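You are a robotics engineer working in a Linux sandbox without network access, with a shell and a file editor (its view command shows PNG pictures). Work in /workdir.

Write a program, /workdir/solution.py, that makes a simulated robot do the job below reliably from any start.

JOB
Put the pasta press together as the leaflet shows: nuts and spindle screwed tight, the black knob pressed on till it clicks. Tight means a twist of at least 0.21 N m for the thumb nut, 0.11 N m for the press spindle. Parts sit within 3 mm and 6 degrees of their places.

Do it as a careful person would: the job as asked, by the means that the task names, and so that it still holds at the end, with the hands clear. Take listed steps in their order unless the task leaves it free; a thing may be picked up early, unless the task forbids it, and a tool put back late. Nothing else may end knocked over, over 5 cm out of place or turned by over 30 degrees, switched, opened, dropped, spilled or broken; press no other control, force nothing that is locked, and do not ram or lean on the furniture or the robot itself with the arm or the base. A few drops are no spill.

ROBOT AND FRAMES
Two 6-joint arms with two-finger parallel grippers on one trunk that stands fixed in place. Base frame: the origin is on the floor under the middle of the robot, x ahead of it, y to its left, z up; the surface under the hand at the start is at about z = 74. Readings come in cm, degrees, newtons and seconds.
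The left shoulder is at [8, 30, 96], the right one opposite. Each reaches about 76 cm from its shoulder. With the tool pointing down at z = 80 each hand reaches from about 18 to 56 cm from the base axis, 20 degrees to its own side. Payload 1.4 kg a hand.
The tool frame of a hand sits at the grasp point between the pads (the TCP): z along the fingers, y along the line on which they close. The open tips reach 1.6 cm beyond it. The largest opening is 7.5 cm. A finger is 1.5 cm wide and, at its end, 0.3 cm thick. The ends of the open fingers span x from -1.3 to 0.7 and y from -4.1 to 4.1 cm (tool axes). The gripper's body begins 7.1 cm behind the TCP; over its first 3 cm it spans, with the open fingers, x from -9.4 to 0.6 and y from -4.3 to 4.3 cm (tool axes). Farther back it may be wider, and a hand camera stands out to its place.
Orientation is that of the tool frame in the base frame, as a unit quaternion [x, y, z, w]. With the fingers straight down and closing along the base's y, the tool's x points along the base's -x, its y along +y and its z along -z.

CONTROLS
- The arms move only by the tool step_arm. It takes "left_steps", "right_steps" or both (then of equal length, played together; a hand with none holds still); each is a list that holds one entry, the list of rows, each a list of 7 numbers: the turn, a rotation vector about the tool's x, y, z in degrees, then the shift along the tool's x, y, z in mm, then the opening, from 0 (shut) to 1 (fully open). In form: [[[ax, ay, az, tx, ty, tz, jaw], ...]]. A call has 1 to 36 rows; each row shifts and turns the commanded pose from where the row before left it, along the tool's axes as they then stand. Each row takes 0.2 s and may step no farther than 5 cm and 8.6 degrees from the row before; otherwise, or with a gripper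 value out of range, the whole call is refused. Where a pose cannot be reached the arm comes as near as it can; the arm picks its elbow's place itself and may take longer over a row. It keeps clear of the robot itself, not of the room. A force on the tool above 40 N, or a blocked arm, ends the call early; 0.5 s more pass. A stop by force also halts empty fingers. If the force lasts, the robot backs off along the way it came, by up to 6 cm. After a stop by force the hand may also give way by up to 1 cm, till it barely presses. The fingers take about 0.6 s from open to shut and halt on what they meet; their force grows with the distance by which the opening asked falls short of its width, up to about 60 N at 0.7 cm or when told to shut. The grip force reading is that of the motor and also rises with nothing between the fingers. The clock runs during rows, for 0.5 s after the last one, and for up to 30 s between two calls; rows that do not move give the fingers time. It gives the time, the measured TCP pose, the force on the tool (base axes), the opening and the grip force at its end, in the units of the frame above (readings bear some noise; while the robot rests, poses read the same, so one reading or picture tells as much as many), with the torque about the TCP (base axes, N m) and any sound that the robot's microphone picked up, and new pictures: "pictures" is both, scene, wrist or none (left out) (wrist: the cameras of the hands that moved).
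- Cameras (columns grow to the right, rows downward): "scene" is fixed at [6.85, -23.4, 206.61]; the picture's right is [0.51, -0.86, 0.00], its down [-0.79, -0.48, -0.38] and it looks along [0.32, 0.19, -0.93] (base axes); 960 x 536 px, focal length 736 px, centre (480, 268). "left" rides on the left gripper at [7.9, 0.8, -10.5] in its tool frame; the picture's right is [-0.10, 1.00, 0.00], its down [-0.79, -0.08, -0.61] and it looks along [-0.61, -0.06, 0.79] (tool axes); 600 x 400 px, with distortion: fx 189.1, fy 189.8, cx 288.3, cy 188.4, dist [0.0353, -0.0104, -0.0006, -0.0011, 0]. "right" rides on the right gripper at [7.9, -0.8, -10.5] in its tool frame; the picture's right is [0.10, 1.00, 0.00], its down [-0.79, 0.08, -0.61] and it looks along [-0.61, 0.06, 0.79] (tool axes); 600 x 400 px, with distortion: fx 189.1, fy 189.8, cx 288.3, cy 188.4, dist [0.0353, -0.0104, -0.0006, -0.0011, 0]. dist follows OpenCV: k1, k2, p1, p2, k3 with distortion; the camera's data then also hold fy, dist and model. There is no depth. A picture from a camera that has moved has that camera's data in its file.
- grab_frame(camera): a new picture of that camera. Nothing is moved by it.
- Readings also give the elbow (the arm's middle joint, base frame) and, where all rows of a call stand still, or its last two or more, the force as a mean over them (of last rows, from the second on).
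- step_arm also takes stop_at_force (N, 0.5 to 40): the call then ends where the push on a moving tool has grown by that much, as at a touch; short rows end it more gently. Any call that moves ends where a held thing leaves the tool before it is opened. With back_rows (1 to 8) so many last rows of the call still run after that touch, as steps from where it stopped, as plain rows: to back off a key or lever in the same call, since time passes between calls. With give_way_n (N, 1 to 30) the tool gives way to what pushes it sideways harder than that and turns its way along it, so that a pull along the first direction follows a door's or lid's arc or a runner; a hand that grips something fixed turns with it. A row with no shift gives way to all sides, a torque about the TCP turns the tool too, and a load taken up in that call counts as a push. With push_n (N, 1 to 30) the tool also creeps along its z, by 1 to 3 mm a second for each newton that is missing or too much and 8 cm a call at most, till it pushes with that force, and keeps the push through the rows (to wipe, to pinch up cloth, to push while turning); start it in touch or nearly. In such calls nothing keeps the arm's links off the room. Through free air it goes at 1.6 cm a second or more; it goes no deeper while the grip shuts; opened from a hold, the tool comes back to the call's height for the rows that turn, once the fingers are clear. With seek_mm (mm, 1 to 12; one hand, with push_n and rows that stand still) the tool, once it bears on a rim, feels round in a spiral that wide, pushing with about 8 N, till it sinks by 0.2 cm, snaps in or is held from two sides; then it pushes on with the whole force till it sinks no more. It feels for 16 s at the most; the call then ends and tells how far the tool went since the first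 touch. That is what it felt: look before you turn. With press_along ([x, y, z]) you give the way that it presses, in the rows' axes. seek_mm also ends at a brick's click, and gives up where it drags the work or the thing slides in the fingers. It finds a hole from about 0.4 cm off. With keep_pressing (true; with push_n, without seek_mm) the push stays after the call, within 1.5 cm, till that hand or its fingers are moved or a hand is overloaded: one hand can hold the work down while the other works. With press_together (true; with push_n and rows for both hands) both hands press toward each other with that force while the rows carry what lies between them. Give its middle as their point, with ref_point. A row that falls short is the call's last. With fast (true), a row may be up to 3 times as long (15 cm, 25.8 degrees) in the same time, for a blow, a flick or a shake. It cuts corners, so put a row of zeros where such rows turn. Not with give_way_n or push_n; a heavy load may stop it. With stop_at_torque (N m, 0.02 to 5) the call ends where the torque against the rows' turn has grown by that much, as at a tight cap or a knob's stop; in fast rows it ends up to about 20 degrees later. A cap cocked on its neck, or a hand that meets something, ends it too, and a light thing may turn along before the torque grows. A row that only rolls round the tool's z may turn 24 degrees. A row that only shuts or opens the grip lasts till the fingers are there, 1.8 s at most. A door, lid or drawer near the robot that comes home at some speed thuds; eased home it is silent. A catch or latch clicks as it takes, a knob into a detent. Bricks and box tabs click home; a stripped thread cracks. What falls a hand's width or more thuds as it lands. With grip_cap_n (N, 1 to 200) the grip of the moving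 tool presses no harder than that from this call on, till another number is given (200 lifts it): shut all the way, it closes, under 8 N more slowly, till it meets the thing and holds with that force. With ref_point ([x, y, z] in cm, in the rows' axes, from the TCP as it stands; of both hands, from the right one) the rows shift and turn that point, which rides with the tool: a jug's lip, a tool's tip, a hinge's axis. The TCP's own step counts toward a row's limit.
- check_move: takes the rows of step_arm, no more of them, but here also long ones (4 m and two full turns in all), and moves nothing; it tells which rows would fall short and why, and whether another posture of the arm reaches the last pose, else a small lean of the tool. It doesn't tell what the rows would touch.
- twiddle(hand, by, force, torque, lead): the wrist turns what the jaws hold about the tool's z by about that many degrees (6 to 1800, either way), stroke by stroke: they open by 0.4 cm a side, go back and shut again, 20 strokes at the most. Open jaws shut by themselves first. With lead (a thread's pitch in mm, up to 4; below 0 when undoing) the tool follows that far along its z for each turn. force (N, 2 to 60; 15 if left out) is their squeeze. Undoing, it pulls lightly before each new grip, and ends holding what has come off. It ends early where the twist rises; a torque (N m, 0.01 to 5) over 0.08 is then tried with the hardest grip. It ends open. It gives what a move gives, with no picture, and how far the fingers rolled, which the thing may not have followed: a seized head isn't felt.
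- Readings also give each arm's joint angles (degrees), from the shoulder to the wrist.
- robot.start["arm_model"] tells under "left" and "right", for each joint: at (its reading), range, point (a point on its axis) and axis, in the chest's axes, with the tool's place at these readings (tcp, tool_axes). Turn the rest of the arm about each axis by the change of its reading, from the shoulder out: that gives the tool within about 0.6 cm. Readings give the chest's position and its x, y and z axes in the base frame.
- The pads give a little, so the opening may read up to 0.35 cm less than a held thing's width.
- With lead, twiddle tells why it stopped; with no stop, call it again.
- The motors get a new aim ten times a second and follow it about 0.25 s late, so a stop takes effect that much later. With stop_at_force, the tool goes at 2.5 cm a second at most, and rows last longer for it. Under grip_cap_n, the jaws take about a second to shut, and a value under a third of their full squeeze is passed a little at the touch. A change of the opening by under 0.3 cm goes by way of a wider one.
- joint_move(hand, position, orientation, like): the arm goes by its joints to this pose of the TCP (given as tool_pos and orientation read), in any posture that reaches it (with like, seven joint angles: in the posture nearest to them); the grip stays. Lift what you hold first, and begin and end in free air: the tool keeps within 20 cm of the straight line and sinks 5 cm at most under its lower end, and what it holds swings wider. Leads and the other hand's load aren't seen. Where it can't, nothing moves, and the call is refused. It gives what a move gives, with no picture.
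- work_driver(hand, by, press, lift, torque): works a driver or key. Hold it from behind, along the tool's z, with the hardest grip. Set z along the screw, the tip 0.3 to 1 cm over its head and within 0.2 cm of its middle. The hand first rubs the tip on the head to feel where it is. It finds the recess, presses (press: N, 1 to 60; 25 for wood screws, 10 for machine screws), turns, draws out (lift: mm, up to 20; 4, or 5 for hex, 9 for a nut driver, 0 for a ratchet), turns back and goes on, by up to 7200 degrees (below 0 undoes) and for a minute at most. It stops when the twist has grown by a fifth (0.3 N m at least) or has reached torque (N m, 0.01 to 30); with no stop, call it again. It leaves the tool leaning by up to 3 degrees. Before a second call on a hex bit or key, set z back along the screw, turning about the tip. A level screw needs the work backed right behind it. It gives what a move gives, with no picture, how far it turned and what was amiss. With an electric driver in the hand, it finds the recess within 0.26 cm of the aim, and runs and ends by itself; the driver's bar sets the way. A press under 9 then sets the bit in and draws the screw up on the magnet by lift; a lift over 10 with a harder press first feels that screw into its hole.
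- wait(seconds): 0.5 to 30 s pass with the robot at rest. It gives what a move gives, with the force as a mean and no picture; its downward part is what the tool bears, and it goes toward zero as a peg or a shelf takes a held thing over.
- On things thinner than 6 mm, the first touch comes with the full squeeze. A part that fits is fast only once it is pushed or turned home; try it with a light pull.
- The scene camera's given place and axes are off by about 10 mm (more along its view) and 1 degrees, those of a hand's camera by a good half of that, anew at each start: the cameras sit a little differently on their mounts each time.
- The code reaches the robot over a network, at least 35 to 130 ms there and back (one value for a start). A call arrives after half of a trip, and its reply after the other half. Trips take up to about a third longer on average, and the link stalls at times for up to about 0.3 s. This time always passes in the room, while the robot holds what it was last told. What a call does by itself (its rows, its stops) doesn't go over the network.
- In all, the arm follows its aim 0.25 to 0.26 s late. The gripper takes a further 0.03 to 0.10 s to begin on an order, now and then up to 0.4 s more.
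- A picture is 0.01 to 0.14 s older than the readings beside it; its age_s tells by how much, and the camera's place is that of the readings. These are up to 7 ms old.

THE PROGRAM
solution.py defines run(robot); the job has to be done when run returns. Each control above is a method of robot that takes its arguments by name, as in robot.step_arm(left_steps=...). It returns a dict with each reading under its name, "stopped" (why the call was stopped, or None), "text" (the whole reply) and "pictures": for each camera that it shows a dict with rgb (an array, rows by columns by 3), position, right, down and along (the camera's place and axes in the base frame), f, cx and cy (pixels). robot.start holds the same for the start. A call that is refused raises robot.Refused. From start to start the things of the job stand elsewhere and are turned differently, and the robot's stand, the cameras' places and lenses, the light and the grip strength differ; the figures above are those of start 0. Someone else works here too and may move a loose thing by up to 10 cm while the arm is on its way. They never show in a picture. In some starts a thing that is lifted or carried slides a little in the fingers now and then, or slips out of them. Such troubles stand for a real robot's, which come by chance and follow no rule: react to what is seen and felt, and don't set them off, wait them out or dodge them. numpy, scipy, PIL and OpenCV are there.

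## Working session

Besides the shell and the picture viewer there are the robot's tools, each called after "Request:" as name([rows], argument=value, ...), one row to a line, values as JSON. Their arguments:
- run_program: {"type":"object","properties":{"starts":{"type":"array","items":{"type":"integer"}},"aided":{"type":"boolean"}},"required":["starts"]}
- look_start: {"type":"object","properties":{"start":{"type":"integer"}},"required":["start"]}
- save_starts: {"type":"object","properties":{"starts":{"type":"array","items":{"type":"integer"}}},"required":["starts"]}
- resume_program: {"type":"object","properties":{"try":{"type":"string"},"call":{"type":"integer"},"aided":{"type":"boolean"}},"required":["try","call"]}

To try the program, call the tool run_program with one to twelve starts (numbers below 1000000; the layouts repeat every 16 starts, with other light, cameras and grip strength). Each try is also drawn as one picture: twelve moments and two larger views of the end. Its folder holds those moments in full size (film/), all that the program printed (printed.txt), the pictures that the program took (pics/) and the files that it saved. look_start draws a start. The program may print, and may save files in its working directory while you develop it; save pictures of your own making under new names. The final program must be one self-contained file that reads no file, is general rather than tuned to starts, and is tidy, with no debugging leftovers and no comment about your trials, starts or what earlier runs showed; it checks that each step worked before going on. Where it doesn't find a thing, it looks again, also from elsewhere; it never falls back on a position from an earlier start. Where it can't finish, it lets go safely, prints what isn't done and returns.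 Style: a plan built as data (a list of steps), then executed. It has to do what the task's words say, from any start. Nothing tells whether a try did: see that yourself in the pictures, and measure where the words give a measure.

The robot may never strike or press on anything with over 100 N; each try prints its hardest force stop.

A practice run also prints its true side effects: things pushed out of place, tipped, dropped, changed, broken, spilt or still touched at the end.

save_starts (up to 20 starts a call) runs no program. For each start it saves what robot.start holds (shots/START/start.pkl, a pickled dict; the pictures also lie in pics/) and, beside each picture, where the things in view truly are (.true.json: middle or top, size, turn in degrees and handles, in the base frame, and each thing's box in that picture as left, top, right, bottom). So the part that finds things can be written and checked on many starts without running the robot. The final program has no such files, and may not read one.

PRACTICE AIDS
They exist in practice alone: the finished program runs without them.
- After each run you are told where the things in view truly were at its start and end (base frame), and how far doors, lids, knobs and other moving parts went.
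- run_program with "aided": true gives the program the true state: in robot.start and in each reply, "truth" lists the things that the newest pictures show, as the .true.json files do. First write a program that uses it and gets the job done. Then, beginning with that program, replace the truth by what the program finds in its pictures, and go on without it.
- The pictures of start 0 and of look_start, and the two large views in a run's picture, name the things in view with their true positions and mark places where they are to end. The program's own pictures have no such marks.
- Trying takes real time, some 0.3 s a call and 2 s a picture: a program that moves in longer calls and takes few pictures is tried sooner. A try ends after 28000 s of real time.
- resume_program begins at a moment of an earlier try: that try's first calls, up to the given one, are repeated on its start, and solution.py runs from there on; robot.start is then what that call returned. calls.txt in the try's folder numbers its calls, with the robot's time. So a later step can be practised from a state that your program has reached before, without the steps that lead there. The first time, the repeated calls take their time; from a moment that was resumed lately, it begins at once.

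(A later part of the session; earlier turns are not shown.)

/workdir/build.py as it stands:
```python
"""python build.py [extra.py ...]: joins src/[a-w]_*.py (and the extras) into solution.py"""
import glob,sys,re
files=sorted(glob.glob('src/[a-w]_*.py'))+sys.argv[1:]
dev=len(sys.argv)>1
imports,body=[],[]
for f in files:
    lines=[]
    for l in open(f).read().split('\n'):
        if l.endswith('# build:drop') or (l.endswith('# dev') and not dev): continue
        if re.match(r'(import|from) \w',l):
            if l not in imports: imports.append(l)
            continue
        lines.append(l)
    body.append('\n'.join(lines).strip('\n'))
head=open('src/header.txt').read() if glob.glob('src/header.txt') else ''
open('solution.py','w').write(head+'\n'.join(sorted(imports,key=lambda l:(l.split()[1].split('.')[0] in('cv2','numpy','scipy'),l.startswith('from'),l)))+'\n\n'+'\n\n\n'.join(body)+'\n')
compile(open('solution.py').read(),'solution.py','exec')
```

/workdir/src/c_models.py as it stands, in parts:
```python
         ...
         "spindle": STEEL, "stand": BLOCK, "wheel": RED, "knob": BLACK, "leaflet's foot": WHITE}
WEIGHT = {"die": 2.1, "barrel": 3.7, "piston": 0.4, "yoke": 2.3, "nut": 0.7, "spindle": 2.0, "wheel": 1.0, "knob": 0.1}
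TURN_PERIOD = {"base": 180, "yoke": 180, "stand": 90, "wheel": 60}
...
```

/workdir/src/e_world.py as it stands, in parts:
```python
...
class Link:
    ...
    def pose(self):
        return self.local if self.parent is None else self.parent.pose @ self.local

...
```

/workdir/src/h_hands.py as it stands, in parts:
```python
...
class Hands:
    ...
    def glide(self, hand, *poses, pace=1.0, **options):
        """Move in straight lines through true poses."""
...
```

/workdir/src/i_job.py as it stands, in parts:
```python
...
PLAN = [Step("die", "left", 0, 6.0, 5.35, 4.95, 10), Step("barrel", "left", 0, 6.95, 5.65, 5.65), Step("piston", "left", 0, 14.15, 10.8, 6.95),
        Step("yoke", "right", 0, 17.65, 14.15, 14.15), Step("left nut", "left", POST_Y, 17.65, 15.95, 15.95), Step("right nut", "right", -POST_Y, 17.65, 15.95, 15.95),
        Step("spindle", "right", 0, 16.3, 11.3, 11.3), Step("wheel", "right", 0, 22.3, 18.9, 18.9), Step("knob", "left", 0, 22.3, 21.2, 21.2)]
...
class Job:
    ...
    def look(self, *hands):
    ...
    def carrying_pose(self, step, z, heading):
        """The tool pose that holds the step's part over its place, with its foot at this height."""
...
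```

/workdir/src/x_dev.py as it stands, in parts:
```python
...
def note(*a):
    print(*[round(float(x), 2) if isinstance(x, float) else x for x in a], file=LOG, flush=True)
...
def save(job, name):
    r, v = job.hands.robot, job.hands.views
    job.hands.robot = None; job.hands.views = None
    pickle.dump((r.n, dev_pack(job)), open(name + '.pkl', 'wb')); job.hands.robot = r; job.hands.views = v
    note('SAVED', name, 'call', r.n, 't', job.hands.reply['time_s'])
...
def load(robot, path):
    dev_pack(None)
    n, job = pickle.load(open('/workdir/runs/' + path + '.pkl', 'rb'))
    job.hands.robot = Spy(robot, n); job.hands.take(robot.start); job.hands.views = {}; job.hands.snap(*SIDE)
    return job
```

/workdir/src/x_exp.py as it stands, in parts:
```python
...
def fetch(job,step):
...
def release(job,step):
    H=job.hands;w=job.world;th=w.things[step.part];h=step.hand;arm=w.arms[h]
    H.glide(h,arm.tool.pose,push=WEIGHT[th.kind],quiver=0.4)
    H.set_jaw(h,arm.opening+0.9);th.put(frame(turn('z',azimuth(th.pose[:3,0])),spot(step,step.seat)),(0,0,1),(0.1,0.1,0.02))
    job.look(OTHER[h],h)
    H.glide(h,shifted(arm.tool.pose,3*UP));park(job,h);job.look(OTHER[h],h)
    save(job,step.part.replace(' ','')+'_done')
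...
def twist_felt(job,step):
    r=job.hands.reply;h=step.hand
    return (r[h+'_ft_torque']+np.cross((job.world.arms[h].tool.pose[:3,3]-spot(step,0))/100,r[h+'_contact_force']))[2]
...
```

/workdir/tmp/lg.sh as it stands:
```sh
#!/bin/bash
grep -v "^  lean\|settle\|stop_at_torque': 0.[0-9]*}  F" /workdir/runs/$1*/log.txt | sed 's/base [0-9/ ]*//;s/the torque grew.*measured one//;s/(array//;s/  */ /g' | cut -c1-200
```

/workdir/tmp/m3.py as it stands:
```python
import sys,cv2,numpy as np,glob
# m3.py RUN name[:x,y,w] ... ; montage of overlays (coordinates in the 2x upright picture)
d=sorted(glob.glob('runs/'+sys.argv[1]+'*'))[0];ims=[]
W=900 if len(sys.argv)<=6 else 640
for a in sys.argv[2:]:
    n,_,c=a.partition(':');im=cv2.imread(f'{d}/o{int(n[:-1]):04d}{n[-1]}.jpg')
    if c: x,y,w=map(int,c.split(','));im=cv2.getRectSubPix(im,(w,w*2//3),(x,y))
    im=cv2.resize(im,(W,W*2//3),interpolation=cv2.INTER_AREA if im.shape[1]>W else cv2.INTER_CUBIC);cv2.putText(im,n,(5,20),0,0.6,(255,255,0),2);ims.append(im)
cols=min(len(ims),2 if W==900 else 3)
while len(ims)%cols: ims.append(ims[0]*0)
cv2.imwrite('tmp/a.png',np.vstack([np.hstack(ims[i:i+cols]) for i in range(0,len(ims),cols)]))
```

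View /workdir/tmp/a.png

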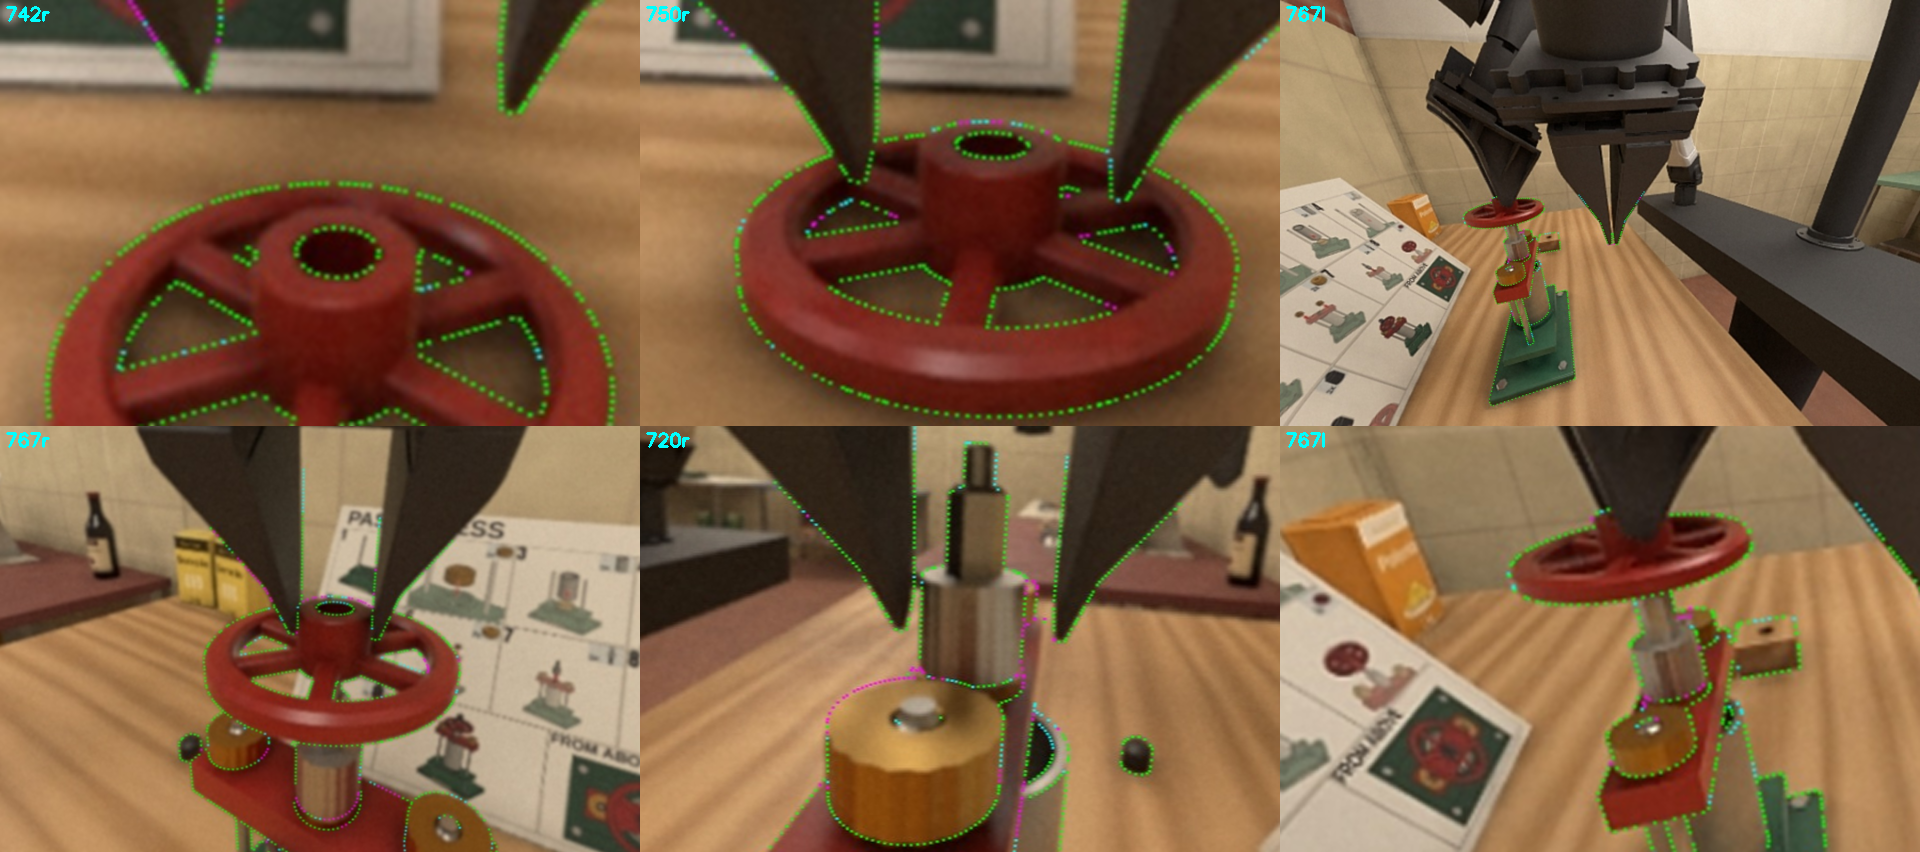

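```bash
cd /workdir && sed -i 's/"wheel": 1.0, "knob"/"wheel": 1.2, "knob"/' src/c_models.py && cat > src/x_run.py <<'EOF'
def run(robot):
    job=load(robot,'025_start5/wheel_over');H=job.hands;w=job.world
    try:
        W=PLAN[7]._replace(stop=19.0,seat=19.0);th=w.things['wheel'];hs=job.hs
        H.glide('right',job.carrying_pose(W,21.6,hs),pace=0.18);job.look('left','right')
        H.glide('right',job.carrying_pose(W,21.0,hs),pace=0.18,quiver=0.4);job.look('left','right')
        for k in range(20):
            hs-=4
            H.glide('right',job.carrying_pose(W,20.8,hs),pace=0.12,quiver=0.4,push=2)
            note(k,th.pose[:3,3],H.reply['right_contact_force'],twist_felt(job,W))
            if k%3==0: job.look('right')
            if th.pose[2,3]<20.8: break
        job.look('left','right')
        H.glide('right',job.carrying_pose(W,18.9,hs),pace=0.2,quiver=0.4);job.look('left','right');note(H.reply['right_contact_force'])
        release(job,W)
        K=PLAN[8]._replace(entry=22.4);fetch(job,K);th=w.things['knob'];hs=job.hs
        H.glide('left',job.carrying_pose(K,21.8,hs),pace=0.18);job.look('right','left')
        save(job,'knob_on')
        for push in (1,3,6,10,14,18,22,26,30):
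            H.glide('left',job.carrying_pose(K,21.3,hs),pace=0.18,push=push,quiver=0.4)
            note(push,H.reply['left_contact_force'],H.reply['left_ft_torque'],[k for k in H.reply if 'sound' in k]);click='click' in H.reply['text']
            job.look('right','left')
            if click: break
    except Trouble as e: note('FAILED',e)
    save(job,'end')
EOF
python build.py src/x_dev.py src/x_exp.py src/x_run.py
```

```text
(no output)
```

Request:
resume_program(try="025_start5", call=767, aided=true)

```text
start 5: the program ran to its end; ended at 1883 s after 89 calls; force stops 0; side effects: pp knob is still touched; picture: runs/026_start5/film.png
truly, at the start (base frame, cm): pasta die middle [45.5, 8.4, 75.0], turned -99.0 degrees; press barrel middle [58.1, 26.1, 78.2], turned -92.0 degrees; press piston middle [48.3, 19.0, 76.1], turned -100.0 degrees; press yoke middle [37.1, -16.2, 75.1], turned -87.0 degrees; hand wheel middle [58.1, -29.9, 75.1], turned -92.0 degrees; thumb nut middle [53.9, 10.8, 74.8], turned -85.0 degrees; thumb nut middle [47.0, -20.7, 74.8], turned -72.0 degrees; press spindle middle [48.5, -38.0, 80.3], turned -90.0 degrees; spindle knob middle [59.6, 17.7, 75.0], turned -94.0 degrees; leaflet middle [76.9, -10.2, 87.3], turned -85.0 degrees
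truly, at the end (base frame, cm): press barrel middle [50.1, -5.1, 83.9], turned -87.0 degrees; press yoke middle [50.0, -5.1, 89.3], turned -90.0 degrees; hand wheel middle [50.0, -5.1, 94.2], turned -103.0 degrees; thumb nut middle [50.0, 0.2, 90.8], turned -132.0 degrees; thumb nut middle [50.0, -10.2, 90.8], turned -119.0 degrees; press spindle middle [50.0, -5.1, 90.9], turned -49.0 degrees; spindle knob middle [50.0, -5.1, 96.5], turned -134.0 degrees; leaflet middle [76.9, -10.2, 87.3], turned -85.0 degrees
```

```bash
cd /workdir; tmp/lg.sh 026
```

```text
 #770 look wheel [ 0.1 0.09 21.84] [-0.4 -0.2] 23 74/76 265/310 true [ 0.1 0.1 21.8] 0 -67.0
 #772 look wheel [ 0.26 0.14 21.39] [-0.9 -0.4] 23 69/74 269/316 true [ 0.3 0.1 21.3] 1 -67.0
0 [ 0.2 0.19 21.28] [-0.9, -0.7, 2.0] 0.04
 #774 look wheel [ 0.25 0.08 21.42] [-1.2 -0.8] 19 252/311 true [ 0.3 0. 21.3] 1 -71.0
1 [ 0.24 0.12 21.4 ] [-2.7, -1.9, 1.6] 0.01
2 [ 0.27 0.07 21.37] [-1.3, 0.0, 2.9] 0.03
3 [ 0.26 0.04 21.38] [-2.3, -1.6, 1.8] 0.05
 #778 look wheel [ 0.29 -0.06 21.41] [-1.4 -0.3] 7 267/317 true [ 0.3 -0.1 21.3] 1 -83.0
4 [ 0.29 -0.05 21.4 ] [2.3, 0.3, 4.0] 0.01
5 [ 0.29 -0.08 21.35] [-0.8, -0.8, 2.5] 0.02
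6 [ 0.29 -0.09 21.34] [0.5, -1.1, 3.5] 0.06
 #782 look wheel [ 0.31 -0.15 21.39] [-1.1 0.1] -5 271/325 true [ 0.3 -0.2 21.3] 1 -95.0
7 [ 0.23 -0.05 21.35] [0.1, 0.0, 1.5] 0.03
8 [-0.04 -0.05 20.06] [0.6, -0.3, -0.1] 0.02
 #785 look wheel [-0.04 -0.07 20.05] [0.4 0.6] -13 86/91 237/297 true [ 0. -0.1 20. ] 1 -103.0
 #787 look wheel [ 0.01 -0.07 18.99] [-0.2 0.1] -14 98/110 219/278 true [ 0. -0.1 19. ] 0 -103.0
[-0.5, 0.0, -2.5]
 #790 look wheel [-0.01 -0.07 18.99] [-0. -0.] -14 90/101 210/265 true [ 0. -0.1 19. ] 0 -103.0
 #794 look wheel [ 0.01 -0.08 18.99] [-0. -0.] -14 94/117 69/85 true [ 0. -0.1 19. ] 0 -103.0
SAVED wheel_done call 794 t 1749.3
== knob
grip 45 -13.21 -54.17
 #799 look knob [ 9.66 22.68 0. ] [-0. 0.] 54/54 true [ 9.6 22.7 0. ] 0 -94.0
 #801 look knob [ 9.69 22.71 0. ] [-0. 0.] 52/52 true [ 9.6 22.7 0. ] 0 -94.0
 #803 look knob [ 9.7 22.73 0. ] [-0. 0.] 45/53 true [ 9.6 22.7 0. ] 0 -94.0
 #805 look knob [ 9.72 22.7 0. ] [-0. 0.] 44/49 true [ 9.6 22.7 0. ] 0 -94.0
 #807 look knob [ 9.73 22.7 0. ] [-0. 0.] 44/50 true [ 9.6 22.7 0. ] 0 -94.0
pick error [-0.17 -0.16 -0.09 0.05 0.91 -0.4 ]
opening 2.07 53.0
WEIGHT knob [ 0.04 -0.04 -0.24]
 #813 look knob [ 9.7 22.78 2.84] [ 1.1 -1.2] 32/37 true [ 9.6 22.6 2.8] 0 -94.0
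observer [-21.65 -12.5 31.4 ] [-12.43 -14.15 23.59] [ 0.25 -0.07 -0.97]
 #817 look knob [ 0.04 0.07 23.87] [-0.3 1.4] 21/21 29/34 true [ 0. 0.1 23.8] 2 -135.0
 #821 look knob [ 0.06 0.16 22.68] [-0.1 0.7] 17/20 27/34 true [ 0. 0.2 22.7] 1 -135.0
 #825 look knob [-0.06 0.02 22.89] [0.2 0.2] 19/20 26/30 true [-0.1 0. 22.9] 1 -135.0
 #829 look knob [-0.02 0.06 22.67] [-0.1 0.2] 18/21 31/37 true [ 0. 0.1 22.7] 1 -135.0
 #833 look knob [ 0.07 0.02 22.99] [ 0.2 -0. ] 20/22 36/39 true [ 0.1 0. 23. ] 1 -135.0
SAVED knob_over call 836 t 1847.8
 #838 look knob [ 0.11 -0.08 22.24] [-0.5 0.6] 19/21 34/38 true [ 0.1 0. 22.2] 0 -135.0
SAVED knob_on call 838 t 1850.4
1 [-2.0, 1.0, 0.0] [-0.01, 0.0, -0.01] []
 #840 look knob [ 0.09 -0.11 21.51] [-0.8 0.7] 19/19 26/29 true [ 0.1 -0.1 21.5] 0 -135.0
 #841 {} heard: snap F [-1.4, 1.0, 2.2] M [-0.08, -0.12, 0.04] op 2.07
3 [-1.4, 1.0, 2.2] [-0.08, -0.12, 0.04] []
 #842 look knob [ 0.05 -0.1 21.41] [-0.8 0.8] 14/21 26/35 true [ 0. -0.1 21.4] 1 -135.0
6 [-0.5, 0.5, 6.0] [-0.16, -0.18, -0.08] []
 #844 look knob [ 0.04 -0.12 21.38] [-0.4 0.9] 16/21 31/36 true [ 0. -0.1 21.4] 1 -135.0
10 [-1.6, 1.2, 10.0] [-0.15, -0.16, 0.03] []
 #846 look knob [ 0.04 -0.12 21.38] [-0.4 0.9] 18/21 32/36 true [ 0. -0.1 21.4] 1 -135.0
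14 [-0.1, 0.4, 14.6] [-0.17, -0.07, -0.05] []
 #848 look knob [ 0.04 -0.13 21.37] [-0.5 1.2] 15/22 34/38 true [ 0. -0.1 21.4] 1 -135.0
18 [-0.5, 1.8, 17.2] [-0.27, -0.09, -0.05] []
 #850 look knob [ 0.03 -0.13 21.38] [-0.2 1.2] 8/10 37/39 true [ 0. -0.1 21.4] 1 -135.0
 #851 {} stopped in row 4 (left hand): the arm was blocked; the commanded pose is now the measured one F [-1.7, 1.2, 5.5] M [-0.17, -0.2, 0.01] op 2.07
22 [-1.7, 1.2, 5.5] [-0.17, -0.2, 0.01] []
 #852 look knob [ 0.03 -0.08 21.51] [0.1 1.5] 10/15 20/26 true [ 0. -0.1 21.4] 1 -135.0
 #853 {} stopped in row 9 (left hand): the arm was blocked; the commanded pose is now the measured one F [-1.8, 2.4, 5.9] M [-0.12, -0.11, 0.0] op 2.07
26 [-1.8, 2.4, 5.9] [-0.12, -0.11, 0.0] []
 #854 look knob [ 0.04 -0.12 21.39] [-0.6 1.5] 15/20 31/35 true [ 0. -0.1 21.4] 0 -134.0
 #855 {} stopped in row 8 (left hand): the arm was blocked; the commanded pose is now the measured one F [-1.4, 1.4, 8.2] M [-0.05, -0.07, -0.02] op 2.07
30 [-1.4, 1.4, 8.2] [-0.05, -0.07, -0.02] []
 #856 look knob [ 0.05 -0.12 21.38] [-0.9 1.4] 15/19 31/34 true [ 0. -0.1 21.4] 0 -134.0
SAVED end call 856 t 1882.9
```

```bash
cd /workdir && python - <<'EOF'
import json,glob,numpy as np
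D={}
for s in range(16):
    seen=set()
    for f in glob.glob(f'shots/{s}/pics/*.true.json'):
        for t in json.load(open(f))['things']:
            k=(t['name'],tuple(t['centre']))
            if k not in seen: seen.add(k);D.setdefault(t['name'],[]).append(t['centre'][:2]+[t['yaw']])
for k,v in D.items(): v=np.array(v);print(k,len(v),v.min(0),v.max(0))
print(sorted([tuple(x[:2]) for x in D['thumb nut']],key=lambda p:p[1]))
EOF
python tmp/m3.py 026 842l:600,470,600 842r 794l 794r
```

```text
pasta die 16 [  33.2   -1.2 -124. ] [ 48.5  15.  -66. ]
press barrel 16 [  39.7   12.9 -129. ] [ 65.9  33.  -54. ]
press piston 16 [  35.8   10.5 -124. ] [ 49.6  21.6 -56. ]
press yoke 16 [  33.5  -27.5 -127. ] [ 44.3 -13.5 -58. ]
hand wheel 16 [  43.4  -31.8 -110. ] [ 64.2 -17.  -57. ]
thumb nut 32 [  41.1  -23.9 -125. ] [ 62.9  12.1 -54. ]
press spindle 8 [ 48.5 -38.  -90. ] [ 48.5 -33.  -90. ]
spindle knob 16 [  43.3    7.1 -128. ] [ 65.7  20.5 -64. ]
leaflet 9 [  72.9  -14.9 -100. ] [ 80.6   9.  -70. ]
[(53.0, -23.9), (52.4, -23.8), (51.6, -23.6), (48.8, -23.5), (50.5, -23.2), (51.1, -22.6), (47.0, -20.7), (54.2, -19.7), (51.6, -19.6), (50.3, -18.9), (51.2, -18.8), (55.4, -18.7), (52.7, -18.3), (51.3, -17.9), (53.7, -14.7), (62.9, -12.7), (59.5, -0.5), (59.2, 5.1), (61.3, 6.2), (59.7, 6.4), (61.4, 6.5), (58.0, 7.9), (48.7, 8.2), (41.1, 8.5), (56.1, 9.1), (56.0, 9.5), (58.2, 10.8), (53.9, 10.8), (58.8, 11.0), (51.3, 11.3), (54.6, 11.4), (44.6, 12.1)]
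```

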